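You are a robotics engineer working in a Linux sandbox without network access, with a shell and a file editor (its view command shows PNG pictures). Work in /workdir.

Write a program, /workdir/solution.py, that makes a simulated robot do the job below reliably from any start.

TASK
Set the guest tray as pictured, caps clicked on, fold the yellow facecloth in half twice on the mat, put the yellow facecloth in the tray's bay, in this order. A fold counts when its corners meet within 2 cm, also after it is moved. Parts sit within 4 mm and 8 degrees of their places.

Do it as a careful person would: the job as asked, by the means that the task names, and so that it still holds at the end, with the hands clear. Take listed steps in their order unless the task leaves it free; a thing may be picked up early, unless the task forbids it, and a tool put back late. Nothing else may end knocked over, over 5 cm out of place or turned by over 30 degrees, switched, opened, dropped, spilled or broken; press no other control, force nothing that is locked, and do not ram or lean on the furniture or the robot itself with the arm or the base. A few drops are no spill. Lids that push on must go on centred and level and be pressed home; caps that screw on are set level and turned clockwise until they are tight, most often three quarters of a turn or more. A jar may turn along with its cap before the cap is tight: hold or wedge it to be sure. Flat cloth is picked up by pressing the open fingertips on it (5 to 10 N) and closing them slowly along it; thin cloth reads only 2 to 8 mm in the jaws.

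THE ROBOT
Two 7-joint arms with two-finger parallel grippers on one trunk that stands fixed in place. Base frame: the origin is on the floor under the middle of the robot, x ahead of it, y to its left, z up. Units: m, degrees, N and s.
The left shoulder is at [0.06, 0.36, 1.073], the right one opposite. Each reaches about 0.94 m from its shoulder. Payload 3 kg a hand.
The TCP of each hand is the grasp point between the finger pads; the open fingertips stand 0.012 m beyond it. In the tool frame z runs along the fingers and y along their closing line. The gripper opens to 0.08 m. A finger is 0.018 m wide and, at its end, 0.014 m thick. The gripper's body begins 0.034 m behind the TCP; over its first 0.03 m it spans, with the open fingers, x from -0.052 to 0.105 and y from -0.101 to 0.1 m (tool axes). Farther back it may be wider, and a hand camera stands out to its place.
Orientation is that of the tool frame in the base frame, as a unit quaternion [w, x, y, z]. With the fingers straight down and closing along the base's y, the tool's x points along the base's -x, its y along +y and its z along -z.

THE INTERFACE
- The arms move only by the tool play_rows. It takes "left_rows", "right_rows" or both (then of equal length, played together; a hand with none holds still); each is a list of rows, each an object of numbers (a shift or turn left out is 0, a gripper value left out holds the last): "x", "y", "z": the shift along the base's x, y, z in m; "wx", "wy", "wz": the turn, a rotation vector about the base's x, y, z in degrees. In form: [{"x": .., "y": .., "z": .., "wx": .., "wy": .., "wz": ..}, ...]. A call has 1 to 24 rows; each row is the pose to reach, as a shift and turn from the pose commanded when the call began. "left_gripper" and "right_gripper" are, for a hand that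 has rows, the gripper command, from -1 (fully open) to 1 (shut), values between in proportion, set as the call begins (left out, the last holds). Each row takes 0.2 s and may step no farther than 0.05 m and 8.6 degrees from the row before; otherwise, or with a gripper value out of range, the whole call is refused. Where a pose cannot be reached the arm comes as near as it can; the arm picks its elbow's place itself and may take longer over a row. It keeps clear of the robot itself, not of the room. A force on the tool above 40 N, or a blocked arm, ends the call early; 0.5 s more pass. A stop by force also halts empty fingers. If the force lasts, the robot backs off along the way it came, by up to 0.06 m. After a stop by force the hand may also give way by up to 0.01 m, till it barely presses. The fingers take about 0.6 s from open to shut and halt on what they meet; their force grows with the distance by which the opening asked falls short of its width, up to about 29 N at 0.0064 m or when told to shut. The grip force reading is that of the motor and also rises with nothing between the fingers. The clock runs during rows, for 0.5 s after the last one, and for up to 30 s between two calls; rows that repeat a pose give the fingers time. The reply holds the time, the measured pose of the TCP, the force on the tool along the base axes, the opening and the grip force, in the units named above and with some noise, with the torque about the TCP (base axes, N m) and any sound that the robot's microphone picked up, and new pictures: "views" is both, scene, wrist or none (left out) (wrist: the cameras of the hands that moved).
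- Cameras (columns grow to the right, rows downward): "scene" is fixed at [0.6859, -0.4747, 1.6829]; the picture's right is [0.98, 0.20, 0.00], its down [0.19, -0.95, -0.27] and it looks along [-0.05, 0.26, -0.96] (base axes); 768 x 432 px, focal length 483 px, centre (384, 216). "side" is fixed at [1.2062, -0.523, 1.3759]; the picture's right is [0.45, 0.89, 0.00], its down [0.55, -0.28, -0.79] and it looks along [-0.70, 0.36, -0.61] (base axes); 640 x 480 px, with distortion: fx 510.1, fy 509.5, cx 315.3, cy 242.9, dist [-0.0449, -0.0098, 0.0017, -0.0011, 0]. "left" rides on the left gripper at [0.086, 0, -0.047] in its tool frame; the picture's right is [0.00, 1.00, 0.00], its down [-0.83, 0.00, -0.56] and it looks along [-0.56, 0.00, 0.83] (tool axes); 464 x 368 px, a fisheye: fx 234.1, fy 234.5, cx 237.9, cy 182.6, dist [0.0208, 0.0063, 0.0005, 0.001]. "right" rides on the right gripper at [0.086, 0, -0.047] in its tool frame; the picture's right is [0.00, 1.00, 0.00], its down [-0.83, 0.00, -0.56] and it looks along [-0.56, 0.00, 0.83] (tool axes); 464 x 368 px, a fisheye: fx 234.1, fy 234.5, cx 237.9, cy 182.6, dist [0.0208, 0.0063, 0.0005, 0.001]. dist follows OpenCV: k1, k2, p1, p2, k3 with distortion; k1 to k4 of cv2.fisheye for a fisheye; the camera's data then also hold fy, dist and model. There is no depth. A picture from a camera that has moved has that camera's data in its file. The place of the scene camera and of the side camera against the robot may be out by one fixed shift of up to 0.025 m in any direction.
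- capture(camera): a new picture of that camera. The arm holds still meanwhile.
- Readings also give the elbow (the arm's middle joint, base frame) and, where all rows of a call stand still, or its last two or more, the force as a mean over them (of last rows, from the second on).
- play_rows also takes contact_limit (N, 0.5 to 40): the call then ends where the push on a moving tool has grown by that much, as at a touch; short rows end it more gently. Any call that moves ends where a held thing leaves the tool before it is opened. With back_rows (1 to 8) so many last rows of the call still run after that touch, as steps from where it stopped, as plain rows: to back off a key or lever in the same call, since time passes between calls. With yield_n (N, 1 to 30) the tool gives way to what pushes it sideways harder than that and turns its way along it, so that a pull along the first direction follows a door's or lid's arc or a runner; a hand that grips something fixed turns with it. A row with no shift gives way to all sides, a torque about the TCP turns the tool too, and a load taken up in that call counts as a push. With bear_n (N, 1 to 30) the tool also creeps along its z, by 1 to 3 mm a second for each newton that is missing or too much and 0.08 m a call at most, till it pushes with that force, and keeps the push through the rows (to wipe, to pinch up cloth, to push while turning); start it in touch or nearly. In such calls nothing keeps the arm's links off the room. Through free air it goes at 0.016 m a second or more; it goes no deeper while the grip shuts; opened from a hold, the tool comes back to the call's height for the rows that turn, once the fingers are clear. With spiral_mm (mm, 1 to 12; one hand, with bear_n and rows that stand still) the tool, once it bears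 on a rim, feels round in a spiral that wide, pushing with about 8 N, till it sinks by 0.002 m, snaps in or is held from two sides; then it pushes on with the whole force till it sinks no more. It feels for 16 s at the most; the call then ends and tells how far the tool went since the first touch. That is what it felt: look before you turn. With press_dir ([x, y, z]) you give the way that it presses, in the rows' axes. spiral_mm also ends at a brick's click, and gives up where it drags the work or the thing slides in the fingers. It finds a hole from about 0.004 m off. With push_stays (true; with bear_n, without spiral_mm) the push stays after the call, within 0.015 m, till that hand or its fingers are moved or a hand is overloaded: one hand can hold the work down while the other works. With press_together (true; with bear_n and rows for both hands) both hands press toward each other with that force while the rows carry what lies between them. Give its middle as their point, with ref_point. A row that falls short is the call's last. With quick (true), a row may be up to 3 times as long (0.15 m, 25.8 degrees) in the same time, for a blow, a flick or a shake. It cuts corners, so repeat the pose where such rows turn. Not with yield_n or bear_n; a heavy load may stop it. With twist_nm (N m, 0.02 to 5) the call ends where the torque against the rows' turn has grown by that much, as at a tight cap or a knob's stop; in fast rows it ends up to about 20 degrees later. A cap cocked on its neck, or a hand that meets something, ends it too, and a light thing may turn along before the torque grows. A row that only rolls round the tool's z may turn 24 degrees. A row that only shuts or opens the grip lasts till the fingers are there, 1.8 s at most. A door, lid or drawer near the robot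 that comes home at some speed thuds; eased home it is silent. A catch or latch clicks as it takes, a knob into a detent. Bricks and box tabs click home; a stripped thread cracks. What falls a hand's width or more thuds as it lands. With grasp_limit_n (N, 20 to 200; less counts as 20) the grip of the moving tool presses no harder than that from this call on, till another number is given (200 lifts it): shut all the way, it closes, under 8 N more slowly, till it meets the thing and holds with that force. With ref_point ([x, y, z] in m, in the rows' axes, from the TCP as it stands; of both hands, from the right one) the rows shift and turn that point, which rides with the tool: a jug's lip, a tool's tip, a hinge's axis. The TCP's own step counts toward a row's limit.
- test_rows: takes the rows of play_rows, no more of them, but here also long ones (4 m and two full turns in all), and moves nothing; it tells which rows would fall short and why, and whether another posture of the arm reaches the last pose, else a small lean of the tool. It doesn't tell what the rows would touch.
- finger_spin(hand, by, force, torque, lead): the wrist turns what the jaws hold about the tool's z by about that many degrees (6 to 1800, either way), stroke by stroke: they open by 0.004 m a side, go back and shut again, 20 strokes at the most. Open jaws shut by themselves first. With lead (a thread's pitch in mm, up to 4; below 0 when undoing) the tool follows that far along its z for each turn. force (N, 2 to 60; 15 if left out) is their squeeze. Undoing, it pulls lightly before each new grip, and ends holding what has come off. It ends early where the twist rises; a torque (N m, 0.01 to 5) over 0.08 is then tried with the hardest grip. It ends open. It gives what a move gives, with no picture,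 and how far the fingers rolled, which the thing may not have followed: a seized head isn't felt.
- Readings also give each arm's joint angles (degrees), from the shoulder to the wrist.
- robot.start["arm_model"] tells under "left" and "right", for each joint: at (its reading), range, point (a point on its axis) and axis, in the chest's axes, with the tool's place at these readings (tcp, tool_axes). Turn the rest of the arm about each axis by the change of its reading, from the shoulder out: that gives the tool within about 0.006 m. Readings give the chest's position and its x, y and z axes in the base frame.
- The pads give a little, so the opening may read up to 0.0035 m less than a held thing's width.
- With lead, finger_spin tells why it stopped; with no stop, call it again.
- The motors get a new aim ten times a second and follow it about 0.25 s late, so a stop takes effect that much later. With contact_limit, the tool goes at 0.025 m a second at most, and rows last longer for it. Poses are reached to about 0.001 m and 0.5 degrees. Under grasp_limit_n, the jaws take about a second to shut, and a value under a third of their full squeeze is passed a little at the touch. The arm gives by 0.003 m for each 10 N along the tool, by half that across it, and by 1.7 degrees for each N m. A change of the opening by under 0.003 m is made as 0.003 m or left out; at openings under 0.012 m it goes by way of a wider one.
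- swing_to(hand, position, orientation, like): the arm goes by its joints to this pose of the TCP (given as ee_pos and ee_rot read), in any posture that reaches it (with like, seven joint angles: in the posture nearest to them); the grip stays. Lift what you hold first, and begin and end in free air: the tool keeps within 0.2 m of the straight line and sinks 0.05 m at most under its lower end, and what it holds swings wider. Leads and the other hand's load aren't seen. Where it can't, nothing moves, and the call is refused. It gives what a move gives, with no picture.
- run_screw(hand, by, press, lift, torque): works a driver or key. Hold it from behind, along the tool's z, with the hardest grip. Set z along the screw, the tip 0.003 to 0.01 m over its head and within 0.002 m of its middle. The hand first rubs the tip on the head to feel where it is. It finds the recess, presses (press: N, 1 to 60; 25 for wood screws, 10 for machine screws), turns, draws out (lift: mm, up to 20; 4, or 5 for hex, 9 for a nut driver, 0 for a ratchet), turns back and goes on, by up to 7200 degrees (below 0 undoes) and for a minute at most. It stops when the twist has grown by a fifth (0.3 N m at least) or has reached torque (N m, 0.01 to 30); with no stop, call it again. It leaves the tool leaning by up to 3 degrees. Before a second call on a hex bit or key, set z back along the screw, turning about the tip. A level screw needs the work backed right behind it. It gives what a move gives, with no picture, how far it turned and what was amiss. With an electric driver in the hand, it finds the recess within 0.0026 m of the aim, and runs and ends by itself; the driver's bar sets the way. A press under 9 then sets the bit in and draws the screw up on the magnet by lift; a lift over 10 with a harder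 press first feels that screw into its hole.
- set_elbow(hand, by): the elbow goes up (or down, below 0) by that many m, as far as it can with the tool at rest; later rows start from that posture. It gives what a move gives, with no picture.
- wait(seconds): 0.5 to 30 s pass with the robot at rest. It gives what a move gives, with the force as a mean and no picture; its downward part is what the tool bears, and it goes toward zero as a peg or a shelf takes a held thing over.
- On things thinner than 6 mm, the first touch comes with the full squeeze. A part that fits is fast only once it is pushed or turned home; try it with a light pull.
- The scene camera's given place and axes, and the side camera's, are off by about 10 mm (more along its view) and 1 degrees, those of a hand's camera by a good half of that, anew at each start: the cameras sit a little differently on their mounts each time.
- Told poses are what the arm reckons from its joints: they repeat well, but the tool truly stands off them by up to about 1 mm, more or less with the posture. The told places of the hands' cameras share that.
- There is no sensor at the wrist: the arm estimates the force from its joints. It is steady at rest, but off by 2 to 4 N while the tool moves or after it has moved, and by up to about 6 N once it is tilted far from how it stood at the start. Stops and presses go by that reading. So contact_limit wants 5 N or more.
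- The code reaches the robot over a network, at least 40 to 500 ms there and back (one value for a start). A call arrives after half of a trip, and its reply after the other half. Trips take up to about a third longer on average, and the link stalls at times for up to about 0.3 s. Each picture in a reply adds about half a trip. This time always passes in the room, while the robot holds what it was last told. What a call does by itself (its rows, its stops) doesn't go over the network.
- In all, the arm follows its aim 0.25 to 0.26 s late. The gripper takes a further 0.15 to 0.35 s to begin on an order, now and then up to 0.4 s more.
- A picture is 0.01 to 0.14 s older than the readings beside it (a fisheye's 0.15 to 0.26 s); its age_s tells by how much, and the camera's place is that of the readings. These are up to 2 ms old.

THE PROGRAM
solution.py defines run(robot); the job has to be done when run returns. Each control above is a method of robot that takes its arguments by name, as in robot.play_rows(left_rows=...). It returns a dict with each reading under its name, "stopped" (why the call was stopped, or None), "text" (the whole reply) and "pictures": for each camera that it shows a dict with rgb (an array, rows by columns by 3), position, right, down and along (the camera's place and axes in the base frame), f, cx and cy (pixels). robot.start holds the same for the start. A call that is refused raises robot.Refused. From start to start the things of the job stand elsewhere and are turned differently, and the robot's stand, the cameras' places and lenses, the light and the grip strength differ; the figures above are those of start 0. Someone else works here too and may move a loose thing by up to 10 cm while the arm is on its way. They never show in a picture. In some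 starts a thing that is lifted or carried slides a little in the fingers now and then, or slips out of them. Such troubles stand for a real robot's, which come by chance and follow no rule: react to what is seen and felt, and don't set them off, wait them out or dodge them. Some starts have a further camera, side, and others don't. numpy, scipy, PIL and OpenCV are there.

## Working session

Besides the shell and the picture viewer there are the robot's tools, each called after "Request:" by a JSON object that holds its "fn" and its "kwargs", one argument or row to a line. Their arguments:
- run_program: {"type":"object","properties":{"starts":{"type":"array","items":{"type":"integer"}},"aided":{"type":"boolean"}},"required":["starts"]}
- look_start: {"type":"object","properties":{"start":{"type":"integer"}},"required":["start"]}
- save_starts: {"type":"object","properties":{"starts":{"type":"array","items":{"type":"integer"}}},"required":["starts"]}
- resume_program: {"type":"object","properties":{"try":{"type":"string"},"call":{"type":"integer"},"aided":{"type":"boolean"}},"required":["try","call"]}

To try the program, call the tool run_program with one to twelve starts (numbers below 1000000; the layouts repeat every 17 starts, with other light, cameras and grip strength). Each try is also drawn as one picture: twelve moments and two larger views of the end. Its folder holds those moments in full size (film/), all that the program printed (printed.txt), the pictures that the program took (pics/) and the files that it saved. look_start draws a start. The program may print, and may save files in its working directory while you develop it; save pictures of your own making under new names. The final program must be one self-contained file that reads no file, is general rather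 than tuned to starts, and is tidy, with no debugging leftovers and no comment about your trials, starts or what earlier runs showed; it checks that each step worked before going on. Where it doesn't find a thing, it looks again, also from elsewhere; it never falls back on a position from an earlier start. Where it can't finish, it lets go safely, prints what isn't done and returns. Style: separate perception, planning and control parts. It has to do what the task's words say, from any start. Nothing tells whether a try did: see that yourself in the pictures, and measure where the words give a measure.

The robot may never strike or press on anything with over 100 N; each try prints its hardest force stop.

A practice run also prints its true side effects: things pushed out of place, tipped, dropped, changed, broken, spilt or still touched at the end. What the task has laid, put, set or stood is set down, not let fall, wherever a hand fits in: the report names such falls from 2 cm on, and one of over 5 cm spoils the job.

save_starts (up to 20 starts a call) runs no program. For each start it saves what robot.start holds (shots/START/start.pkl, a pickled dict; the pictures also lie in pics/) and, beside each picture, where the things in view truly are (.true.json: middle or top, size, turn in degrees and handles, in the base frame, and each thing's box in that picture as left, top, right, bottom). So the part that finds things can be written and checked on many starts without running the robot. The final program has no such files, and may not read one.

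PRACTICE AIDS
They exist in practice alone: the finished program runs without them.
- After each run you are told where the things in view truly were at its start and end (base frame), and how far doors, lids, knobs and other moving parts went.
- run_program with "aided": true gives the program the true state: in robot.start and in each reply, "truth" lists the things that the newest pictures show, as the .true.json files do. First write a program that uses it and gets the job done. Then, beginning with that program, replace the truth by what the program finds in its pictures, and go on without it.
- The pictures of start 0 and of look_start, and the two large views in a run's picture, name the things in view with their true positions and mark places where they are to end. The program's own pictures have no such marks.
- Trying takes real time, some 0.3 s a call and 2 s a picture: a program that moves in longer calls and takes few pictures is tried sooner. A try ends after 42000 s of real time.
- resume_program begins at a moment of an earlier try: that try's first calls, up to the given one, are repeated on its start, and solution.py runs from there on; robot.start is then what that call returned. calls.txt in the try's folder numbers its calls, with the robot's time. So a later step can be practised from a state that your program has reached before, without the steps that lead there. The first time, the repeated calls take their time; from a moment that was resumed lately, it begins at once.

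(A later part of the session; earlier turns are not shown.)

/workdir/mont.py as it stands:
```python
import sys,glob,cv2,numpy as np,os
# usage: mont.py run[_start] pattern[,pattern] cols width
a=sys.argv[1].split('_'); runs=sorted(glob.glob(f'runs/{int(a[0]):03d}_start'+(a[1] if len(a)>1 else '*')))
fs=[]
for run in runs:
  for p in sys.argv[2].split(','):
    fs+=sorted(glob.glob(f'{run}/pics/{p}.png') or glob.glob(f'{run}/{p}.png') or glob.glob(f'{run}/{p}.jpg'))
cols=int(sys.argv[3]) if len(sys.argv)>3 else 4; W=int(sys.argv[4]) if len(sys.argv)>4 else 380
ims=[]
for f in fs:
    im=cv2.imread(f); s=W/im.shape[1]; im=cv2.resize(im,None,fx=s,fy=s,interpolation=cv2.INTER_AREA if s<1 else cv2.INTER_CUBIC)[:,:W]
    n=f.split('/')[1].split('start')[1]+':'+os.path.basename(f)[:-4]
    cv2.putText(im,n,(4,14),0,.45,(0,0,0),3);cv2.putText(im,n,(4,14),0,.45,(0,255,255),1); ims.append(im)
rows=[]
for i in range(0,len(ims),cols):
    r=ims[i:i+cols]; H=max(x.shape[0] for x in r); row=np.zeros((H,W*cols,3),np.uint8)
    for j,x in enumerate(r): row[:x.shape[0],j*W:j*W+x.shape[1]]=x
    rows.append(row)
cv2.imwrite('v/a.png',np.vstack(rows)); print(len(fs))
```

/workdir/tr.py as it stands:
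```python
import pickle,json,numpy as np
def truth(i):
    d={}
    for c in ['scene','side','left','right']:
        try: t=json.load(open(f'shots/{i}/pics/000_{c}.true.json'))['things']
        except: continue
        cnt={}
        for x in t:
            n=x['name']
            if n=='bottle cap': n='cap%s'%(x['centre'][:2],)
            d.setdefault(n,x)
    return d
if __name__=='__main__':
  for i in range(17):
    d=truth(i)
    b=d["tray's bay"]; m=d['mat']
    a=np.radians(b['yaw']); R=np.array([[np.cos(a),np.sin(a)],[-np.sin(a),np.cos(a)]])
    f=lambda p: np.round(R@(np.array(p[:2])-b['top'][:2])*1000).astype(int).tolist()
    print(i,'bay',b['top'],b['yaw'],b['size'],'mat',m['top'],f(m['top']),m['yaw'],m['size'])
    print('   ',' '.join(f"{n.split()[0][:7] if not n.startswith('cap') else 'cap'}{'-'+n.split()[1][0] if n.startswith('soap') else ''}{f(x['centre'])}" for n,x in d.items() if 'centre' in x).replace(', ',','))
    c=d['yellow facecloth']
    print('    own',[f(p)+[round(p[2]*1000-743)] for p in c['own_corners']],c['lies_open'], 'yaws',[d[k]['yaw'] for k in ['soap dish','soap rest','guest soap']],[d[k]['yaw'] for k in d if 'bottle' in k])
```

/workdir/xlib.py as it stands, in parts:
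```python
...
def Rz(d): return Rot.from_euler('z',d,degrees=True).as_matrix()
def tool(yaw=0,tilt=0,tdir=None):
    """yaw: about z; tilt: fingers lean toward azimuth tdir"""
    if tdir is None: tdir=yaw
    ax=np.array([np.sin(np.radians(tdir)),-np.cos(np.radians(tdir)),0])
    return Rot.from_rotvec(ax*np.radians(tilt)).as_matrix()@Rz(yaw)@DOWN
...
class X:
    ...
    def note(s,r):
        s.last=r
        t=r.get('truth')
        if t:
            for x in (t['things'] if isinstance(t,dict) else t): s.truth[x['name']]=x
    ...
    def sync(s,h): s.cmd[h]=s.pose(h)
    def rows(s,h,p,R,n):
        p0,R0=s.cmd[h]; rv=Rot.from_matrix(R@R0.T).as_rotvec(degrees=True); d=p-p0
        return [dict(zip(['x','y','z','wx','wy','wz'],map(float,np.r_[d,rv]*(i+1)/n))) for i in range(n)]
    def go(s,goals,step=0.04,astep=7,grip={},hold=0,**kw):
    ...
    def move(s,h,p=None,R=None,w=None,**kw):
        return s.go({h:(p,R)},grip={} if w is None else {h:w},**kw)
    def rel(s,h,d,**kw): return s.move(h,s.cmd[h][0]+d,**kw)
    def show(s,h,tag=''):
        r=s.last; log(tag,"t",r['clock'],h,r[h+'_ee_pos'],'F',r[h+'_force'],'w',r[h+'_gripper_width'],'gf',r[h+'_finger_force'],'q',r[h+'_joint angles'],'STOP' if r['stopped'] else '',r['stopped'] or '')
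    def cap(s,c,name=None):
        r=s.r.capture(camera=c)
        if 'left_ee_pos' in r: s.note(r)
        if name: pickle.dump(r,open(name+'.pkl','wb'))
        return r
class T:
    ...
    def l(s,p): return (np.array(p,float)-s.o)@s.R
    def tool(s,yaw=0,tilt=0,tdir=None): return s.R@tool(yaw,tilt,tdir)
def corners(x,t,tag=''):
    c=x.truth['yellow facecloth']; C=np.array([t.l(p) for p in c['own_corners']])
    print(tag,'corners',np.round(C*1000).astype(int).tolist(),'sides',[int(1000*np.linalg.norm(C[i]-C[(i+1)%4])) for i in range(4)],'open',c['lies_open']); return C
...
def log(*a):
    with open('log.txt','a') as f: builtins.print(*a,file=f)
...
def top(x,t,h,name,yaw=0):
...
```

Request:
{"fn": "run_program", "kwargs": {
  "starts": [4,10],
  "aided": true
}}

```text
start 4: the program ran to its end; ended at 72 s after 30 calls; force stops 2, the hardest at 40 N; side effects: none; picture: runs/007_start4/film.png
truly, at the start (base frame, m): soap dish middle [0.915, -0.174, 0.749], turned 0.0 degrees; soap rest middle [0.908, -0.259, 0.746], turned 119.0 degrees; guest soap middle [0.837, -0.248, 0.749], turned 80.0 degrees; cotton pot middle [0.768, -0.168, 0.763], turned 1.0 degrees; pot lid middle [0.737, -0.237, 0.749], turned 9.0 degrees; shampoo bottle middle [0.645, -0.156, 0.78], turned 2.0 degrees; lotion bottle middle [0.572, -0.298, 0.78], turned 113.0 degrees; shower gel bottle middle [0.604, -0.216, 0.78], turned -120.0 degrees; bath oil bottle middle [0.582, -0.156, 0.78], turned -2.0 degrees; bottle cap middle [0.698, -0.166, 0.748], turned 46.0 degrees; bottle cap middle [0.668, -0.249, 0.748], turned -61.0 degrees; bottle cap middle [0.757, -0.306, 0.748], turned 89.0 degrees; bottle cap middle [0.713, -0.296, 0.748], turned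 23.0 degrees; yellow facecloth middle [0.404, -0.079, 0.766], its own corners [[0.369, -0.172, 0.752], [0.412, -0.103, 0.746], [0.541, -0.04, 0.76], [0.342, -0.142, 0.765]], 29% lying open; mat top [0.415, -0.114, 0.743], turned 0.0 degrees; tray's bay top [0.685, -0.034, 0.748], turned 0.0 degrees
truly, at the end (base frame, m): soap dish middle [0.915, -0.174, 0.749], turned 0.0 degrees; soap rest middle [0.908, -0.259, 0.746], turned 119.0 degrees; guest soap middle [0.837, -0.248, 0.749], turned 80.0 degrees; cotton pot middle [0.768, -0.168, 0.763], turned 1.0 degrees; pot lid middle [0.737, -0.237, 0.749], turned 9.0 degrees; shampoo bottle middle [0.645, -0.156, 0.78], turned 2.0 degrees; lotion bottle middle [0.572, -0.298, 0.78], turned 113.0 degrees; shower gel bottle middle [0.604, -0.216, 0.78], turned -120.0 degrees; bath oil bottle middle [0.582, -0.156, 0.78], turned -2.0 degrees; bottle cap middle [0.698, -0.166, 0.748], turned 46.0 degrees; bottle cap middle [0.668, -0.249, 0.748], turned -61.0 degrees; bottle cap middle [0.757, -0.306, 0.748], turned 89.0 degrees; bottle cap middle [0.713, -0.296, 0.748], turned 23.0 degrees; yellow facecloth middle [0.357, -0.225, 0.765], its own corners [[0.275, -0.273, 0.754], [0.36, -0.257, 0.746], [0.475, -0.27, 0.746], [0.275, -0.219, 0.749]], 25% lying open; mat top [0.415, -0.114, 0.743], turned 0.0 degrees; tray's bay top [0.368, -0.036, 0.751], turned 0.0 degrees

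start 10: the program ran to its end; ended at 84 s after 30 calls; force stops 0; side effects: none; picture: runs/007_start10/film.png
truly, at the start (base frame, m): soap dish middle [0.785, -0.54, 0.749], turned -28.0 degrees; soap rest middle [0.709, -0.569, 0.746], turned -51.0 degrees; guest soap middle [0.65, -0.53, 0.749], turned 49.0 degrees; cotton pot middle [0.708, -0.468, 0.763], turned -50.0 degrees; pot lid middle [0.607, -0.436, 0.749], turned -140.0 degrees; shampoo bottle middle [0.671, -0.412, 0.78], turned -172.0 degrees; lotion bottle middle [0.589, -0.36, 0.78], turned 161.0 degrees; shower gel bottle middle [0.526, -0.41, 0.78], turned 56.0 degrees; bath oil bottle middle [0.522, -0.312, 0.78], turned -43.0 degrees; bottle cap middle [0.497, -0.358, 0.748], turned -68.0 degrees; bottle cap middle [0.464, -0.403, 0.748], turned -127.0 degrees; bottle cap middle [0.583, -0.492, 0.748], turned -13.0 degrees; bottle cap middle [0.433, -0.373, 0.748], turned 131.0 degrees; yellow facecloth middle [0.483, -0.068, 0.77], its own corners [[0.386, -0.066, 0.753], [0.464, -0.079, 0.746], [0.552, -0.185, 0.766], [0.406, -0.038, 0.755]], 27% lying open; mat top [0.46, -0.126, 0.743], turned -45.0 degrees; tray's bay top [0.708, -0.26, 0.748], turned -45.0 degrees
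truly, at the end (base frame, m): soap dish middle [0.785, -0.54, 0.749], turned -28.0 degrees; soap rest middle [0.709, -0.569, 0.746], turned -51.0 degrees; guest soap middle [0.65, -0.53, 0.749], turned 49.0 degrees; cotton pot middle [0.708, -0.468, 0.763], turned -50.0 degrees; pot lid middle [0.607, -0.436, 0.749], turned -140.0 degrees; shampoo bottle middle [0.671, -0.412, 0.78], turned -172.0 degrees; lotion bottle middle [0.589, -0.36, 0.78], turned 161.0 degrees; shower gel bottle middle [0.526, -0.41, 0.78], turned 56.0 degrees; bath oil bottle middle [0.522, -0.312, 0.78], turned -43.0 degrees; bottle cap middle [0.497, -0.358, 0.748], turned -68.0 degrees; bottle cap middle [0.464, -0.403, 0.748], turned -127.0 degrees; bottle cap middle [0.583, -0.492, 0.748], turned -13.0 degrees; bottle cap middle [0.433, -0.373, 0.748], turned 131.0 degrees; yellow facecloth middle [0.344, -0.154, 0.768], its own corners [[0.279, -0.111, 0.746], [0.32, -0.178, 0.746], [0.379, -0.28, 0.746], [0.299, -0.08, 0.748]], 26% lying open; mat top [0.46, -0.126, 0.743], turned -45.0 degrees; tray's bay top [0.704, -0.258, 0.748], turned -45.0 degrees
```

```bash
cd /workdir; for r in runs/007*; do echo $r; sed 's/, /,/g;s/ q .*\]//' $r/log.txt | cut -c1-200; done; python3 mont.py 7 'top[0-2],00[3-9]_right' 7 220; ls runs/007_start4/pics | grep png | tr '\n' ' '
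```

```text
runs/007_start10
top0 corners [[-365,-91,13],[-301,-45,6],[-163,-57,26],[-371,-57,15]] sides [79,139,207,34] open 0.27
 t 17.2 right [0.504,-0.0811,0.7609] F [-1.2,1.3,8.0] w 0.0799 gf 0.0  
 t 21.2 right [0.5056,-0.0805,0.7612] F [1.4,1.8,7.0] w 0.0145 gf 11.0  
 corners [[-351,-81,25],[-284,-49,9],[-181,-74,16],[-356,-37,27]] sides [75,106,179,44] open 0.2
 corners [[-397,-192,6],[-325,-218,8],[-224,-247,15],[-406,-199,29]] sides [76,105,188,25] open 0.19
top1 corners [[-409,-198,6],[-332,-216,6],[-218,-247,6],[-416,-162,8]] sides [78,117,215,36] open 0.26
 t 41.3 right [0.6605,-0.1855,0.7636] F [-0.7,-2.7,0.4] w 0.004 gf 42.1  
 t 42.7 right [0.6605,-0.185,0.7708] F [0.7,-0.3,-3.9] w 0.004 gf 41.4  
 t 51.9 right [0.5091,-0.0337,0.7704] F [-0.2,0.2,-4.4] w 0.004 gf 41.8  
 t 54.2 right [0.4169,0.0592,0.7683] F [13.6,-15.5,1.3] w 0.004 gf 42.0  
top2 corners [[-409,-198,6],[-332,-216,6],[-218,-247,6],[-416,-162,8]] sides [78,117,215,36] open 0.26
{'name': 'mat','top': [0.46,-0.126,0.743],'size': [0.296,0.316],'yaw': -45.0} {'name': "tray's bay",'top': [0.462,-0.016,0.751],'size': [0.16,0.16],'yaw': -45.0}
 t 69.7 right [0.4163,0.0589,0.7669] F [10.0,-11.8,1.8] w 0.004 gf 41.8  
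 t 74.8 right [0.656,-0.1776,0.7672] F [1.9,-1.4,0.7] w 0.004 gf 42.0  
 t 75.7 right [0.6596,-0.183,0.7636] F [-1.3,1.1,-0.7] w 0.004 gf 42.2  
top3 corners [[-409,-198,6],[-332,-216,6],[-218,-247,6],[-416,-162,8]] sides [78,117,215,36] open 0.26
{'name': 'mat','top': [0.46,-0.126,0.743],'size': [0.296,0.316],'yaw': -45.0} {'name': "tray's bay",'top': [0.704,-0.258,0.748],'size': [0.16,0.16],'yaw': -45.0}
runs/007_start4
top0 corners [[-316,-138,12],[-273,-69,6],[-144,-6,20],[-343,-108,25]] sides [81,144,223,42] open 0.29
 t 15.3 right [0.4142,-0.0623,0.7587] F [1.6,-0.8,0.7] w 0.0801 gf 0.0  
 t 18.7 right [0.4134,-0.0622,0.7584] F [1.3,0.5,2.2] w 0.0141 gf 7.5  
 corners [[-303,-123,41],[-270,-69,36],[-161,-26,6],[-346,-90,47]] sides [63,120,200,54] open 0.22
 corners [[-388,-258,37],[-325,-224,34],[-211,-235,6],[-403,-207,43]] sides [71,117,197,53] open 0.21
top1 corners [[-410,-239,14],[-325,-223,6],[-210,-236,6],[-410,-185,9]] sides [86,115,206,54] open 0.25
 t 35.8 right [0.598,-0.0138,0.7642] F [2.0,-0.9,-1.0] w 0.004 gf 28.9  
 t 37.0 right [0.5983,-0.0144,0.7706] F [2.2,0.3,-5.4] w 0.004 gf 29.8  
 t 46.1 right [0.3849,-0.0138,0.7714] F [2.5,-0.2,-3.6] w 0.004 gf 29.2  
 t 48.3 right [0.253,-0.0141,0.769] F [24.1,-3.1,2.7] w 0.004 gf 29.6  
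top2 corners [[-410,-239,14],[-325,-223,6],[-210,-236,6],[-410,-185,9]] sides [86,115,206,54] open 0.25
{'name': 'mat','top': [0.415,-0.114,0.743],'size': [0.296,0.316],'yaw': 0.0} {'name': "tray's bay",'top': [0.338,-0.036,0.751],'size': [0.16,0.16],'yaw': 0.0}
 t 62.9 right [0.2528,-0.0145,0.7666] F [23.0,0.1,-1.1] w 0.004 gf 29.5  
 t 64.1 right [0.2695,-0.015,0.7656] F [2.7,-1.5,0.6] w 0.004 gf 29.2 STOP stopped in row 3 (right hand): the force on the tool passed its limit at 40 N (the readings are from after the stop); the com
 t 65.2 right [0.2838,-0.0143,0.7652] F [2.1,-0.3,0.6] w 0.004 gf 29.2 STOP stopped in row 3 (right hand): the force on the tool passed its limit at 40 N (the readings are from after the stop); the co
top3 corners [[-410,-239,14],[-325,-223,6],[-210,-236,6],[-410,-185,9]] sides [86,115,206,54] open 0.25
{'name': 'mat','top': [0.415,-0.114,0.743],'size': [0.296,0.316],'yaw': 0.0} {'name': "tray's bay",'top': [0.368,-0.036,0.751],'size': [0.16,0.16],'yaw': 0.0}
14
000_left.png 000_right.png 000_scene.png 000_side.png 002_right.png 004_right.png 005_right.png 007_right.png 009_right.png 012_right.png 017_right.png 025_right.png 029_right.png 039_right.png 
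```

```bash
cd /workdir; python3 mont.py 7 'top[0-2],004_right,005_right' 5 300
```

```text
10
```

View /workdir/v/a.png

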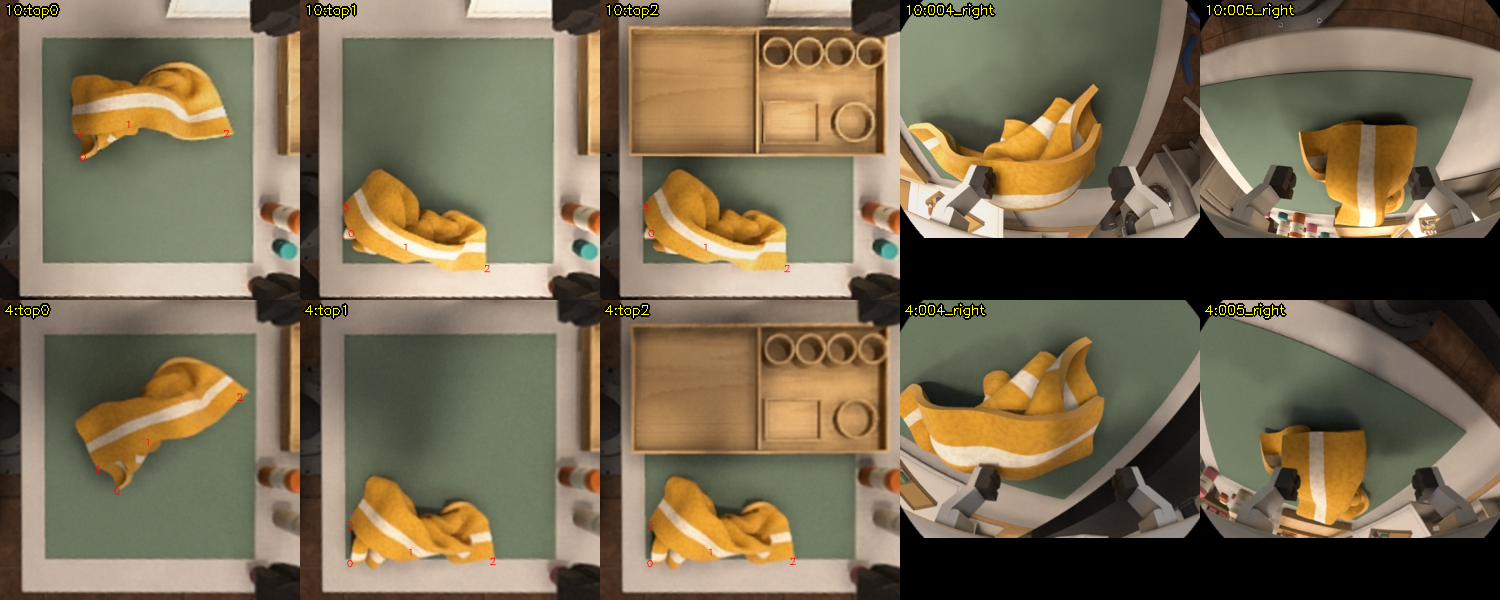

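```bash
cd /workdir
cat >> xlib.py <<'E'
def both(x,t,pl,pr,Rl=None,Rr=None,**kw): return x.go({'left':(t.w(pl),Rl),'right':(t.w(pr),Rr)},**kw)
def path(x,t,ways,**kw):
    "ways: hand -> list of (p,R) in tray frame; one row each"
    n=len(next(iter(ways.values())))
    for s in range(0,n,24):
        a=dict(kw)
        for h,w in ways.items():
            p0,R0=x.cmd[h]; rows=[]
            for p,R in w[s:s+24]:
                R=R0 if R is None else R
                rows.append(dict(zip(['x','y','z','wx','wy','wz'],map(float,np.r_[t.w(p)-p0,Rot.from_matrix(R@R0.T).as_rotvec(degrees=True)]))))
            a[h+'_rows']=rows; x.cmd[h]=(t.w(p),R)
        r=x.r.play_rows(**a); x.note(r)
        if r['stopped']:
            log('STOP',r['stopped'])
            for h in ways: x.sync(h)
    return r
def pinch2(x,t,P,w=0.03,n=6):
    x.go({h:(t.w([p[0],p[1],0.08]),R) for h,(p,R) in P.items()},grip={h:w for h in P})
    x.go({h:(t.w([p[0],p[1],0.021]),None) for h,(p,R) in P.items()},step=0.02)
    x.go({h:(None,None) for h in P},bear_n=n,hold=5)
    x.go({h:(None,None) for h in P},bear_n=n,hold=5,grip={h:0 for h in P},views='wrist')
    for h in P: log('pinch',h,x.last[h+'_gripper_width'],np.round(t.l(x.last[h+'_ee_pos'])*1000,1),x.last[h+'_force'])
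    corners(x,t,'pinched')
E
cat > solution.py <<'E'
import sys,os; sys.path.insert(0,'/workdir')
from xlib import *
def run(robot):
    x=X(robot); x.cap('scene'); t=T(x); C=corners(x,t); R=t.tool(90)
    pinch2(x,t,{'left':(C[3]+[0.012,-0.012,0],R),'right':(C[0]+[0.012,0.012,0],R)})
    both(x,t,[-0.27,0.031,0.29],[-0.27,-0.191,0.29],step=0.025,hold=3,views='wrist'); corners(x,t,'hang'); x.show('left')
    both(x,t,[-0.125,0.031,0.27],[-0.125,-0.191,0.27],step=0.025,hold=3)
    pts=[(-0.125-0.26*s,0.25-0.225*max(0,(s-0.1)/0.9)) for s in np.linspace(0,1,20)]
    path(x,t,{'left':[([a,0.031,b],None) for a,b in pts],'right':[([a,-0.191,b],None) for a,b in pts]},views='wrist'); corners(x,t,'laid')
    x.go({'left':(None,None),'right':(None,None)},hold=4,grip={'left':0.025,'right':0.025},views='wrist'); corners(x,t,'open')
    both(x,t,[-0.40,0.031,0.1],[-0.40,-0.191,0.1])
    x.move('left',t.w([-0.55,0.15,0.25]))
    C=top(x,t,'right','top1',90)
    pinch2(x,t,{'left':(C[3]+[0.012,-0.012,0],R),'right':(C[0]+[0.012,0.012,0],R)})
    W={}
    for h,a,b,s in (('left',3,2,-1),('right',0,1,1)):
        p0=C[a]+[0.012,0.012*s,0]; p1=C[b]+[-0.012,0.012*s,0]
        W[h]=[(np.r_[(p0+(p1-p0)*(1-np.cos(u))/2)[:2],0.02+0.01*u/np.pi+0.095*np.sin(u)],None) for u in np.linspace(0,np.pi,22)]
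    path(x,t,W,views='wrist'); corners(x,t,'folded')
    x.go({'left':(None,None),'right':(None,None)},hold=4,grip={'left':0.025,'right':0.025},views='wrist'); corners(x,t,'open')
    x.go({h:(x.cmd[h][0]+[0,0,0.1],None) for h in W})
    x.move('left',t.w([-0.55,0.15,0.25]))
    C=top(x,t,'right','top2',90)
E
```

```text
(no output)
```

Request:
{"fn": "resume_program", "kwargs": {
  "try": "005_start12",
  "call": 12,
  "aided": true
}}

```text
start 12: the program ran to its end; ended at 87 s after 21 calls; force stops 0; side effects: none; picture: runs/008_start12/film.png
truly, at the start (base frame, m): soap dish middle [0.848, -0.473, 0.749], turned -42.0 degrees; soap rest middle [0.792, -0.531, 0.746], turned 59.0 degrees; guest soap middle [0.708, -0.455, 0.749], turned 44.0 degrees; cotton pot middle [0.795, -0.394, 0.763], turned -36.0 degrees; pot lid middle [0.654, -0.411, 0.749], turned -40.0 degrees; shampoo bottle middle [0.679, -0.277, 0.78], turned -71.0 degrees; lotion bottle middle [0.605, -0.356, 0.78], turned -52.0 degrees; shower gel bottle middle [0.738, -0.36, 0.78], turned -112.0 degrees; bath oil bottle middle [0.643, -0.227, 0.78], turned -51.0 degrees; bottle cap middle [0.73, -0.502, 0.748], turned 173.0 degrees; bottle cap middle [0.508, -0.288, 0.748], turned -154.0 degrees; bottle cap middle [0.604, -0.283, 0.748], turned -38.0 degrees; bottle cap middle [0.542, -0.322, 0.748], turned 73.0 degrees; yellow facecloth middle [0.553, -0.014, 0.765], its own corners [[0.454, -0.014, 0.753], [0.535, -0.028, 0.746], [0.646, -0.125, 0.749], [0.464, 0.011, 0.766]], 31% lying open; mat top [0.531, -0.056, 0.743], turned -45.0 degrees; tray's bay top [0.778, -0.19, 0.748], turned -45.0 degrees
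truly, at the end (base frame, m): soap dish middle [0.848, -0.473, 0.749], turned -42.0 degrees; soap rest middle [0.792, -0.531, 0.746], turned 59.0 degrees; guest soap middle [0.708, -0.455, 0.749], turned 44.0 degrees; cotton pot middle [0.795, -0.394, 0.763], turned -36.0 degrees; pot lid middle [0.654, -0.411, 0.749], turned -40.0 degrees; shampoo bottle middle [0.679, -0.277, 0.78], turned -71.0 degrees; lotion bottle middle [0.605, -0.356, 0.78], turned -52.0 degrees; shower gel bottle middle [0.738, -0.36, 0.78], turned -112.0 degrees; bath oil bottle middle [0.643, -0.227, 0.78], turned -51.0 degrees; bottle cap middle [0.73, -0.502, 0.748], turned 173.0 degrees; bottle cap middle [0.508, -0.288, 0.748], turned -154.0 degrees; bottle cap middle [0.604, -0.283, 0.748], turned -38.0 degrees; bottle cap middle [0.542, -0.322, 0.748], turned 73.0 degrees; yellow facecloth middle [0.565, -0.078, 0.753], its own corners [[0.449, -0.084, 0.752], [0.509, -0.226, 0.746], [0.702, -0.058, 0.75], [0.697, -0.059, 0.755]], 57% lying open; mat top [0.531, -0.056, 0.743], turned -45.0 degrees; tray's bay top [0.778, -0.19, 0.748], turned -45.0 degrees
```

```bash
cd /workdir; for r in runs/008*; do echo $r; sed 's/, /,/g;s/ q .*\]//' $r/log.txt | cut -c1-200;  cat $r/calls.txt | tr '\n' ';'; done; python3 mont.py 8 'top*,0[1-9]?_right' 5 300
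```

```text
runs/008_start12
 corners [[-400,-182,6],[-171,-112,6],[-148,77,10],[-392,67,18]] sides [239,190,244,250] open 0.86
pinch left 0.003 [-381.3   55.    18.9] [-0.7,-0.6,6.0]
pinch right 0.003 [-386.9 -169.3   19.7] [1.8,-0.9,6.2]
pinched corners [[-388,-182,5],[-161,-129,6],[-148,68,10],[-382,54,14]] sides [233,197,233,235] open 0.8
hang corners [[-271,-204,273],[-272,-209,52],[-303,37,33],[-272,30,282]] sides [221,248,250,234] open 0.16
 t 48.8 left [0.6086,0.0239,1.0272] F [0.2,-0.5,-0.3] w 0.0027 gf 5.3  
laid corners [[-387,-204,9],[-163,-215,6],[-147,40,10],[-386,30,18]] sides [224,255,239,234] open 0.93
open corners [[-390,-206,6],[-163,-215,6],[-146,39,10],[-392,42,16]] sides [227,254,245,249] open 0.95
top1 corners [[-392,-207,6],[-163,-215,6],[-146,39,10],[-394,42,18]] sides [229,254,247,249] open 0.96
pinch left 0.0027 [-380.9   30.3   18.7] [3.9,-0.7,5.4]
pinch right 0.0 [-380.8 -195.6   18.9] [-0.5,0.2,6.1]
pinched corners [[-400,-206,5],[-163,-215,6],[-146,39,10],[-381,39,18]] sides [237,254,234,245] open 0.96
folded corners [[-301,-159,12],[-165,-216,6],[-147,40,10],[-160,35,29]] sides [147,255,23,240] open 0.56
open corners [[-308,-158,12],[-165,-216,6],[-147,40,11],[-152,36,22]] sides [154,255,12,248] open 0.57
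top2 corners [[-308,-158,12],[-165,-216,6],[-147,40,10],[-150,35,15]] sides [154,255,7,249] open 0.57
1 3.6 s play_rows;2 4.8 s play_rows;3 6.9 s play_rows;4 8.9 s play_rows;5 10.6 s play_rows;6 13.4 s play_rows;7 17.9 s play_rows;8 18.1 s capture;9 20.0 s play_rows;10 24.4 s play_rows;11 28.3 s play_rows;12 31.1 s play_rows;13 31.4 s capture;14 35.4 s play_rows;15 36.6 s play_rows;16 38.5 s play_rows;17 45.1 s play_rows;18 48.8 s play_rows;19 51.4 s play_rows;20 56.0 s play_rows;21 58.1 s play_rows;22 59.3 s play_rows;23 62.0 s play_rows;24 64.5 s play_rows;25 67.3 s play_rows;26 68.6 s play_rows;27 70.4 s play_rows;28 72.6 s play_rows;29 77.8 s play_rows;30 79.9 s play_rows;31 81.2 s play_rows;32 84.2 s play_rows;33 86.4 s play_rows;12
```

View /workdir/v/a.png

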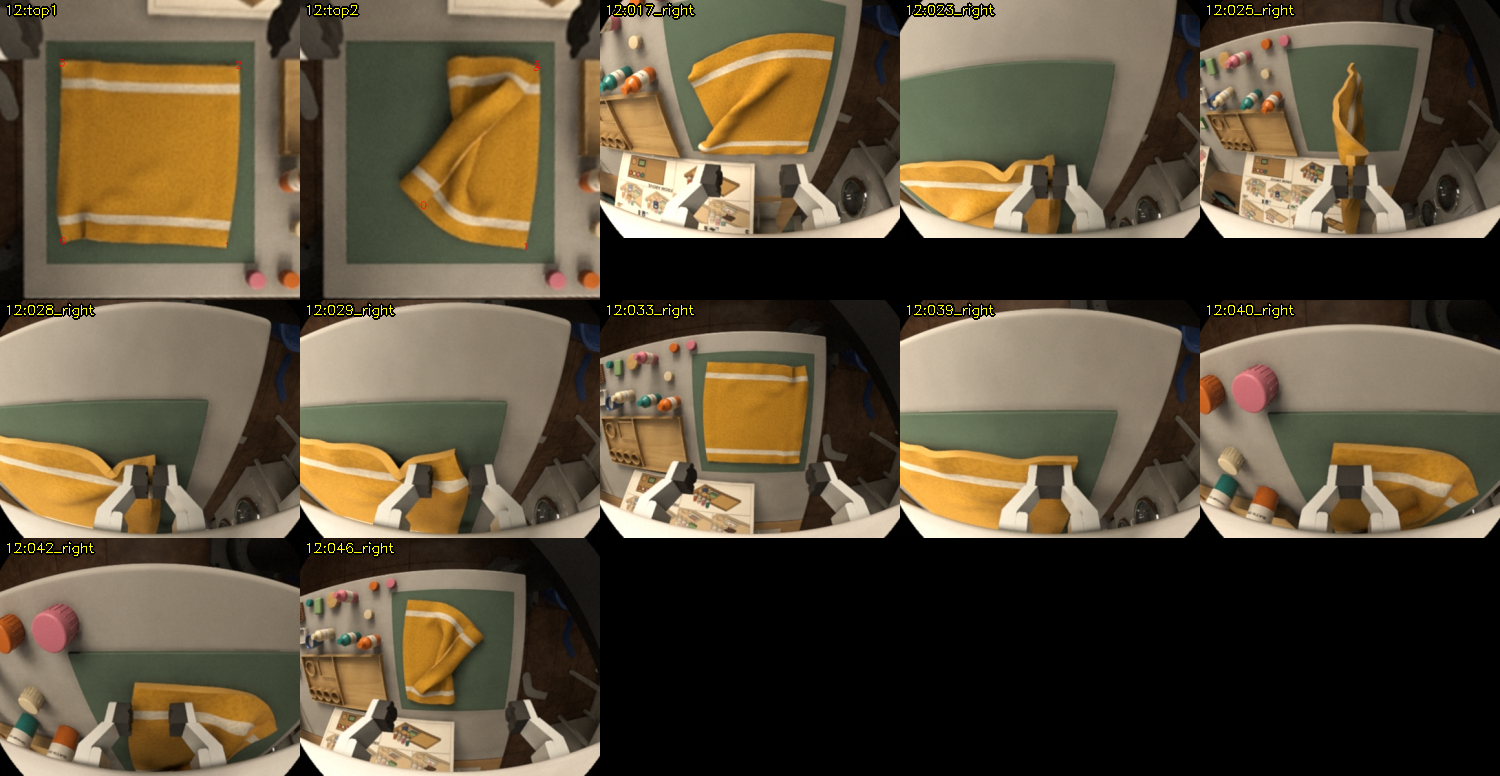

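```bash
cd /workdir; cat > solution.py <<'E'
import sys,os; sys.path.insert(0,'/workdir')
from xlib import *
import xlib
def run(robot):
    x=X(robot); x.cap('scene'); t=T(x)
    def cs(): return np.array([t.l(p) for p in x.truth['yellow facecloth']['own_corners']])
    tests=[(30,12,4,6,0,0),(30,12,12,9,0,0),(40,18,12,8,0,0),(40,18,4,8,0,0),(30,25,12,8,0,0),(30,25,4,8,0,0),(40,30,8,8,0,0),(30,12,8,8,8,0),(24,8,6,8,8,0),
      (30,15,0,8,0,45),(40,20,0,8,0,45),(30,12,0,8,8,45),(30,30,0,8,0,45),(50,15,8,8,0,0),(40,10,8,8,0,0),(40,10,8,8,8,0),(30,12,12,8,8,0),(30,12,12,8,0,0)]
    for T_ in tests:
        w,c,l,F,tilt,dg=T_; C=cs(); P={}; ax={}
        for h,k,s in (('left',3,-1),('right',0,1)):
            u=Rz(s*dg)@[1,0,0]; v=Rz(s*dg)@[0,s,0]; ax[h]=(u,v,k)
            P[h]=(C[k]+u*c/1000+v*l/1000,t.tool(90+s*dg,tilt,s*dg))
        x.go({h:(t.w([p[0],p[1],0.06]),R) for h,(p,R) in P.items()},grip={h:w/1000 for h in P})
        x.go({h:(t.w([p[0],p[1],0.022]),None) for h,(p,R) in P.items()},step=0.02)
        x.go({h:(None,None) for h in P},bear_n=F,hold=6)
        x.go({h:(None,None) for h in P},bear_n=F,hold=8,grip={h:0 for h in P})
        z={h:t.l(x.last[h+'_ee_pos'])[2] for h in P}
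        x.go({h:(x.cmd[h][0]+[0,0,0.035],None) for h in P},step=0.02,views='wrist'); C=cs(); s=str(T_)
        for h in P:
            d=C[ax[h][2]]-t.l(x.last[h+'_ee_pos']); s+=' | z%.1f w%.1f gf%.0f corner %s'%(z[h]*1000,x.last[h+'_gripper_width']*1000,x.last[h+'_finger_force'],np.round(np.array([d@ax[h][0],d@ax[h][1],d[2]])*1000).astype(int))
        log(s)
        x.go({h:(t.w([p[0]-0.008,p[1],0.024]),None) for h,(p,R) in P.items()},step=0.02)
        x.go({h:(None,None) for h in P},hold=3,grip={h:0.03 for h in P})
        x.go({h:(x.cmd[h][0]+[0,0,0.05],None) for h in P},views='wrist')
    corners(x,t)
E
```

```text
(no output)
```

Request:
{"fn": "resume_program", "kwargs": {
  "try": "008_start12",
  "call": 24,
  "aided": true
}}

```text
start 12: the program ran to its end; ended at 344 s after 145 calls; force stops 0; side effects: none; picture: runs/009_start12/film.png
truly, at the start (base frame, m): soap dish middle [0.848, -0.473, 0.749], turned -42.0 degrees; soap rest middle [0.792, -0.531, 0.746], turned 59.0 degrees; guest soap middle [0.708, -0.455, 0.749], turned 44.0 degrees; cotton pot middle [0.795, -0.394, 0.763], turned -36.0 degrees; pot lid middle [0.654, -0.411, 0.749], turned -40.0 degrees; shampoo bottle middle [0.679, -0.277, 0.78], turned -71.0 degrees; lotion bottle middle [0.605, -0.356, 0.78], turned -52.0 degrees; shower gel bottle middle [0.738, -0.36, 0.78], turned -112.0 degrees; bath oil bottle middle [0.643, -0.227, 0.78], turned -51.0 degrees; bottle cap middle [0.73, -0.502, 0.748], turned 173.0 degrees; bottle cap middle [0.508, -0.288, 0.748], turned -154.0 degrees; bottle cap middle [0.604, -0.283, 0.748], turned -38.0 degrees; bottle cap middle [0.542, -0.322, 0.748], turned 73.0 degrees; yellow facecloth middle [0.553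, -0.014, 0.765], its own corners [[0.454, -0.014, 0.753], [0.535, -0.028, 0.746], [0.646, -0.125, 0.749], [0.464, 0.011, 0.766]], 31% lying open; mat top [0.531, -0.056, 0.743], turned -45.0 degrees; tray's bay top [0.778, -0.19, 0.748], turned -45.0 degrees
truly, at the end (base frame, m): soap dish middle [0.848, -0.473, 0.749], turned -42.0 degrees; soap rest middle [0.792, -0.531, 0.746], turned 59.0 degrees; guest soap middle [0.708, -0.455, 0.749], turned 44.0 degrees; cotton pot middle [0.795, -0.394, 0.763], turned -36.0 degrees; pot lid middle [0.654, -0.411, 0.749], turned -40.0 degrees; shampoo bottle middle [0.679, -0.277, 0.78], turned -71.0 degrees; lotion bottle middle [0.605, -0.356, 0.78], turned -52.0 degrees; shower gel bottle middle [0.738, -0.36, 0.78], turned -112.0 degrees; bath oil bottle middle [0.643, -0.227, 0.78], turned -51.0 degrees; bottle cap middle [0.73, -0.502, 0.748], turned 173.0 degrees; bottle cap middle [0.508, -0.288, 0.748], turned -154.0 degrees; bottle cap middle [0.604, -0.283, 0.748], turned -38.0 degrees; bottle cap middle [0.542, -0.322, 0.748], turned 73.0 degrees; yellow facecloth middle [0.426, 0.074, 0.7], its own corners [[0.321, 0.004, 0.596], [0.395, -0.073, 0.746], [0.574, 0.109, 0.75], [0.493, 0.178, 0.594]], 48% lying open; mat top [0.531, -0.056, 0.743], turned -45.0 degrees; tray's bay top [0.778, -0.19, 0.748], turned -45.0 degrees
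```

```bash
cd /workdir; cat runs/009*/log.txt; ls runs/009*/pics | grep right.png | tr '\n' ' '
```

```text
(30, 12, 4, 6, 0, 0) | z18.2 w3.0 gf5 corner [-1  0 -1] | z18.4 w0.5 gf0 corner [-26  -1 -46]
(30, 12, 12, 9, 0, 0) | z18.1 w8.1 gf28 corner [ -3 -13 -15] | z19.2 w3.0 gf33 corner [ -1 -10 -12]
(40, 18, 12, 8, 0, 0) | z17.8 w4.3 gf32 corner [ -1 -13 -12] | z18.6 w4.3 gf32 corner [ -2 -10 -11]
(40, 18, 4, 8, 0, 0) | z18.2 w3.5 gf32 corner [ -2  -4 -15] | z17.9 w3.8 gf32 corner [ -2  -5 -15]
(30, 25, 12, 8, 0, 0) | z18.8 w3.0 gf32 corner [-18  16 -30] | z15.9 w0.8 gf0 corner [-34  -2 -54]
(30, 25, 4, 8, 0, 0) | z18.0 w3.2 gf4 corner [-23  18 -30] | z15.8 w0.0 gf25 corner [-28  -7 -54]
(40, 30, 8, 8, 0, 0) | z17.5 w4.1 gf32 corner [-13  -5 -27] | z15.7 w0.0 gf25 corner [-35  -1 -70]
(30, 12, 8, 8, 8, 0) | z13.4 w4.1 gf32 corner [  1 -12 -18] | z13.8 w2.4 gf32 corner [ -1   3 -45]
(24, 8, 6, 8, 8, 0) | z13.5 w0.0 gf25 corner [ -6  -6 -93] | z14.8 w0.5 gf0 corner [  -2   -3 -106]
(30, 15, 0, 8, 0, 45) | z14.5 w3.8 gf32 corner [-11 -19 -50] | z15.9 w0.0 gf0 corner [   3    3 -121]
(40, 20, 0, 8, 0, 45) | z15.4 w3.8 gf33 corner [-27 -14 -64] | z16.1 w0.0 gf25 corner [ -10   12 -126]
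(30, 12, 0, 8, 8, 45) | z15.2 w3.5 gf32 corner [-20 -15 -73] | z15.4 w1.1 gf0 corner [   4    8 -140]
(30, 30, 0, 8, 0, 45) | z17.4 w0.3 gf0 corner [ -30    1 -140] | z17.2 w0.8 gf0 corner [ -33    4 -139]
(50, 15, 8, 8, 0, 0) | z15.4 w0.0 gf24 corner [ -25   -8 -154] | z15.5 w0.0 gf25 corner [ -22   -6 -155]
(40, 10, 8, 8, 0, 0) | z15.6 w0.0 gf23 corner [ -17   -8 -157] | z15.8 w0.0 gf24 corner [ -13   -5 -160]
(40, 10, 8, 8, 8, 0) | z15.7 w4.1 gf32 corner [   9  -10 -125] | z15.3 w4.3 gf32 corner [  -2  -17 -125]
(30, 12, 12, 8, 8, 0) | z16.6 w0.8 gf0 corner [ -17  -15 -189] | z16.6 w0.3 gf0 corner [ -11  -11 -190]
(30, 12, 12, 8, 0, 0) | z15.7 w0.0 gf0 corner [ -16   -9 -191] | z16.3 w0.5 gf0 corner [ -16   -9 -192]
 corners [[-460, -185, -144], [-354, -188, 6], [-356, 67, 10], [-463, 59, -146]] sides [183, 255, 189, 243] open 0.48
035_right.png 044_right.png 047_right.png 054_right.png 057_right.png 064_right.png 068_right.png 074_right.png 077_right.png 084_right.png 087_right.png 094_right.png 097_right.png 103_right.png 106_right.png 112_right.png 116_right.png 122_right.png 125_right.png 131_right.png 135_right.png 141_right.png 144_right.png 150_right.png 153_right.png 159_right.png 162_right.png 167_right.png 171_right.png 176_right.png 180_right.png 185_right.png 188_right.png 194_right.png 197_right.png 203_right.png 206_right.png 
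```

```bash
cd /workdir
cat >> xlib.py <<'E'
def pinch3(x,t,P,w=0.04,n=8,z=0.022):
    x.go({h:(t.w([p[0],p[1],0.08]),R) for h,(p,R) in P.items()},grip={h:w for h in P})
    x.go({h:(t.w([p[0],p[1],z]),None) for h,(p,R) in P.items()},step=0.02)
    x.go({h:(None,None) for h in P},bear_n=n,hold=7)
    x.go({h:(None,None) for h in P},bear_n=n,hold=7,grip={h:0 for h in P})
    x.go({h:(None,None) for h in P},hold=2,views='wrist')
    for h in P: log('pinch',h,x.last[h+'_gripper_width'],x.last[h+'_finger_force'],np.round(t.l(x.last[h+'_ee_pos'])*1000,1),x.last[h+'_force'])
    corners(x,t,'pinched')
def arc(p0,p1,z0,z1,H,n=22): return [(np.r_[(p0+(p1-p0)*(1-np.cos(u))/2)[:2],z0+(z1-z0)*u/np.pi+H*np.sin(u)],None) for u in np.linspace(0,np.pi,n)]
E
cat > solution.py <<'E'
import sys,os; sys.path.insert(0,'/workdir')
from xlib import *
def run(robot):
    x=X(robot); x.cap('scene'); t=T(x); C=corners(x,t); R=t.tool(90)
    pinch3(x,t,{'left':(C[3]+[0.018,-0.008,0],R),'right':(C[0]+[0.018,0.008,0],R)})
    W={}
    for h,a,b,s in (('left',3,2,-1),('right',0,1,1)):
        W[h]=arc(C[a]+[0.018,0.008*s,0],C[b]+[-0.012,0.008*s,0],0.02,0.03,0.09)
    path(x,t,W,views='wrist'); corners(x,t,'folded')
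    x.go({'left':(None,None),'right':(None,None)},hold=4,grip={'left':0.025,'right':0.025},views='wrist'); corners(x,t,'open')
    x.go({h:(x.cmd[h][0]+[0,0,0.1],None) for h in W})
    x.move('left',t.w([-0.55,0.15,0.25]))
    C=top(x,t,'right','top2',90)
    a=(C[0]+C[1])/2; b=(C[2]+C[3])/2; e=(b-a)/np.linalg.norm(b-a); e[2]=0; n=np.array([-e[1],e[0],0]); yaw=np.degrees(np.arctan2(e[1],e[0]))-90
    pinch3(x,t,{'right':(a+0.058*n+0.016*e,t.tool(yaw))},z=0.028)
    path(x,t,{'right':arc(a+0.058*n+0.016*e,b+0.058*n-0.012*e,0.022,0.04,0.085)},views='wrist'); corners(x,t,'folded2')
    x.move('right',w=0.03,hold=4,views='wrist'); corners(x,t,'open'); x.rel('right',[0,0,0.1])
    C=top(x,t,'right','top3',90)
    m=C.mean(0); sp=m-0.118*e+0.06*n
    x.move('right',t.w([sp[0]+0.1,sp[1]+0.05,0.1]),t.tool(180-20),views='wrist')
    pinch3(x,t,{'right':(sp+0.02*e,t.tool(yaw))},w=0.06,n=10,z=0.035)
    x.rel('right',[0,0,0.06],step=0.02,views='wrist'); corners(x,t,'lift')
    x.rel('right',[0,0,0.1],step=0.02,views='wrist'); corners(x,t,'lift'); x.cap('side')
    x.move('right',t.w([0,0.06,0.17]),t.tool(0),step=0.02,hold=3); corners(x,t,'over')
    path(x,t,{'right':[([0,0.06-0.11*s,0.14-0.11*s],None) for s in np.linspace(0,1,12)]},views='wrist'); corners(x,t,'laid')
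    x.move('right',w=0.04,hold=4,views='wrist'); x.rel('right',[0,0,0.1],views='wrist'); corners(x,t,'end');x.cap('side')
E
```

```text
(no output)
```

Request:
{"fn": "resume_program", "kwargs": {
  "try": "008_start12",
  "call": 24,
  "aided": true
}}

```text
start 12: the program ran to its end; ended at 153 s after 34 calls; force stops 0; side effects: none; picture: runs/010_start12/film.png
truly, at the start (base frame, m): soap dish middle [0.848, -0.473, 0.749], turned -42.0 degrees; soap rest middle [0.792, -0.531, 0.746], turned 59.0 degrees; guest soap middle [0.708, -0.455, 0.749], turned 44.0 degrees; cotton pot middle [0.795, -0.394, 0.763], turned -36.0 degrees; pot lid middle [0.654, -0.411, 0.749], turned -40.0 degrees; shampoo bottle middle [0.679, -0.277, 0.78], turned -71.0 degrees; lotion bottle middle [0.605, -0.356, 0.78], turned -52.0 degrees; shower gel bottle middle [0.738, -0.36, 0.78], turned -112.0 degrees; bath oil bottle middle [0.643, -0.227, 0.78], turned -51.0 degrees; bottle cap middle [0.73, -0.502, 0.748], turned 173.0 degrees; bottle cap middle [0.508, -0.288, 0.748], turned -154.0 degrees; bottle cap middle [0.604, -0.283, 0.748], turned -38.0 degrees; bottle cap middle [0.542, -0.322, 0.748], turned 73.0 degrees; yellow facecloth middle [0.553, -0.014, 0.765], its own corners [[0.454, -0.014, 0.753], [0.535, -0.028, 0.746], [0.646, -0.125, 0.749], [0.464, 0.011, 0.766]], 31% lying open; mat top [0.531, -0.056, 0.743], turned -45.0 degrees; tray's bay top [0.778, -0.19, 0.748], turned -45.0 degrees
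truly, at the end (base frame, m): soap dish middle [0.848, -0.473, 0.749], turned -42.0 degrees; soap rest middle [0.792, -0.531, 0.746], turned 59.0 degrees; guest soap middle [0.708, -0.455, 0.749], turned 44.0 degrees; cotton pot middle [0.795, -0.394, 0.763], turned -36.0 degrees; pot lid middle [0.654, -0.411, 0.749], turned -40.0 degrees; shampoo bottle middle [0.678, -0.277, 0.78], turned -71.0 degrees; lotion bottle middle [0.605, -0.356, 0.78], turned -52.0 degrees; shower gel bottle middle [0.738, -0.36, 0.78], turned -112.0 degrees; bath oil bottle middle [0.643, -0.227, 0.78], turned -51.0 degrees; bottle cap middle [0.73, -0.502, 0.748], turned 173.0 degrees; bottle cap middle [0.508, -0.288, 0.748], turned -154.0 degrees; bottle cap middle [0.604, -0.283, 0.748], turned -38.0 degrees; bottle cap middle [0.542, -0.322, 0.748], turned 73.0 degrees; yellow facecloth middle [0.778, -0.189, 0.764], its own corners [[0.871, -0.192, 0.751], [0.849, -0.182, 0.77], [0.818, -0.201, 0.751], [0.835, -0.217, 0.751]], 29% lying open; mat top [0.531, -0.056, 0.743], turned -45.0 degrees; tray's bay top [0.778, -0.19, 0.748], turned -45.0 degrees
```

```bash
cd /workdir; sed 's/, /,/g;s/ q .*\]//' runs/010*/log.txt; python3 mont.py 10 'top*,0[4-9]?_right' 5 300
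```

```text
 corners [[-392,-207,6],[-163,-215,6],[-146,39,10],[-394,42,18]] sides [229,254,247,249] open 0.96
pinch left 0.0043 31.8 [-374.2   33.8   17.9] [2.2,-2.0,7.1]
pinch right 0.0062 7.5 [-374.1 -198.4   18.5] [0.5,-1.3,7.8]
pinched corners [[-392,-204,4],[-170,-217,6],[-151,38,11],[-375,45,6]] sides [221,256,224,248] open 0.93
folded corners [[-188,-211,13],[-170,-217,4],[-156,39,8],[-162,42,14]] sides [20,256,8,253] open 0.43
open corners [[-197,-208,17],[-170,-217,6],[-156,39,9],[-154,42,45]] sides [29,256,36,255] open 0.43
top2 corners [[-115,-210,6],[-170,-217,6],[-154,38,7],[-124,43,7]] sides [55,255,30,253] open 0.56
pinch right 0.0084 24.5 [-200.7 -193.8   20.7] [1.0,3.3,8.3]
pinched corners [[-123,-218,6],[-174,-208,6],[-154,33,7],[-124,35,6]] sides [51,241,29,253] open 0.52
folded2 corners [[-115,18,46],[-172,12,26],[-153,26,6],[-123,30,6]] sides [60,30,30,42] open 0.24
open corners [[-112,62,36],[-162,30,50],[-153,26,6],[-123,30,6]] sides [60,45,30,45] open 0.27
top3 corners [[-113,72,7],[-158,62,12],[-153,26,6],[-123,30,6]] sides [46,36,30,43] open 0.34
pinch right 0.0097 27.5 [-197.7  -53.6   29.1] [-3.7,-3.3,10.0]
pinched corners [[-116,69,6],[-158,47,17],[-154,24,6],[-124,28,6]] sides [48,26,29,41] open 0.3
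lift corners [[-122,54,7],[-162,30,15],[-157,7,6],[-127,10,6]] sides [47,25,29,44] open 0.26
lift corners [[-132,-45,35],[-154,-34,77],[-157,-59,67],[-133,-59,69]] sides [49,27,24,36] open 0.12
over corners [[66,59,15],[45,78,58],[43,53,48],[66,51,50]] sides [51,26,23,36] open 0.12
laid corners [[67,64,11],[42,47,39],[36,21,11],[59,21,11]] sides [41,38,22,44] open 0.28
end corners [[67,64,11],[45,56,30],[36,21,11],[59,21,11]] sides [30,41,23,43] open 0.29
17
```

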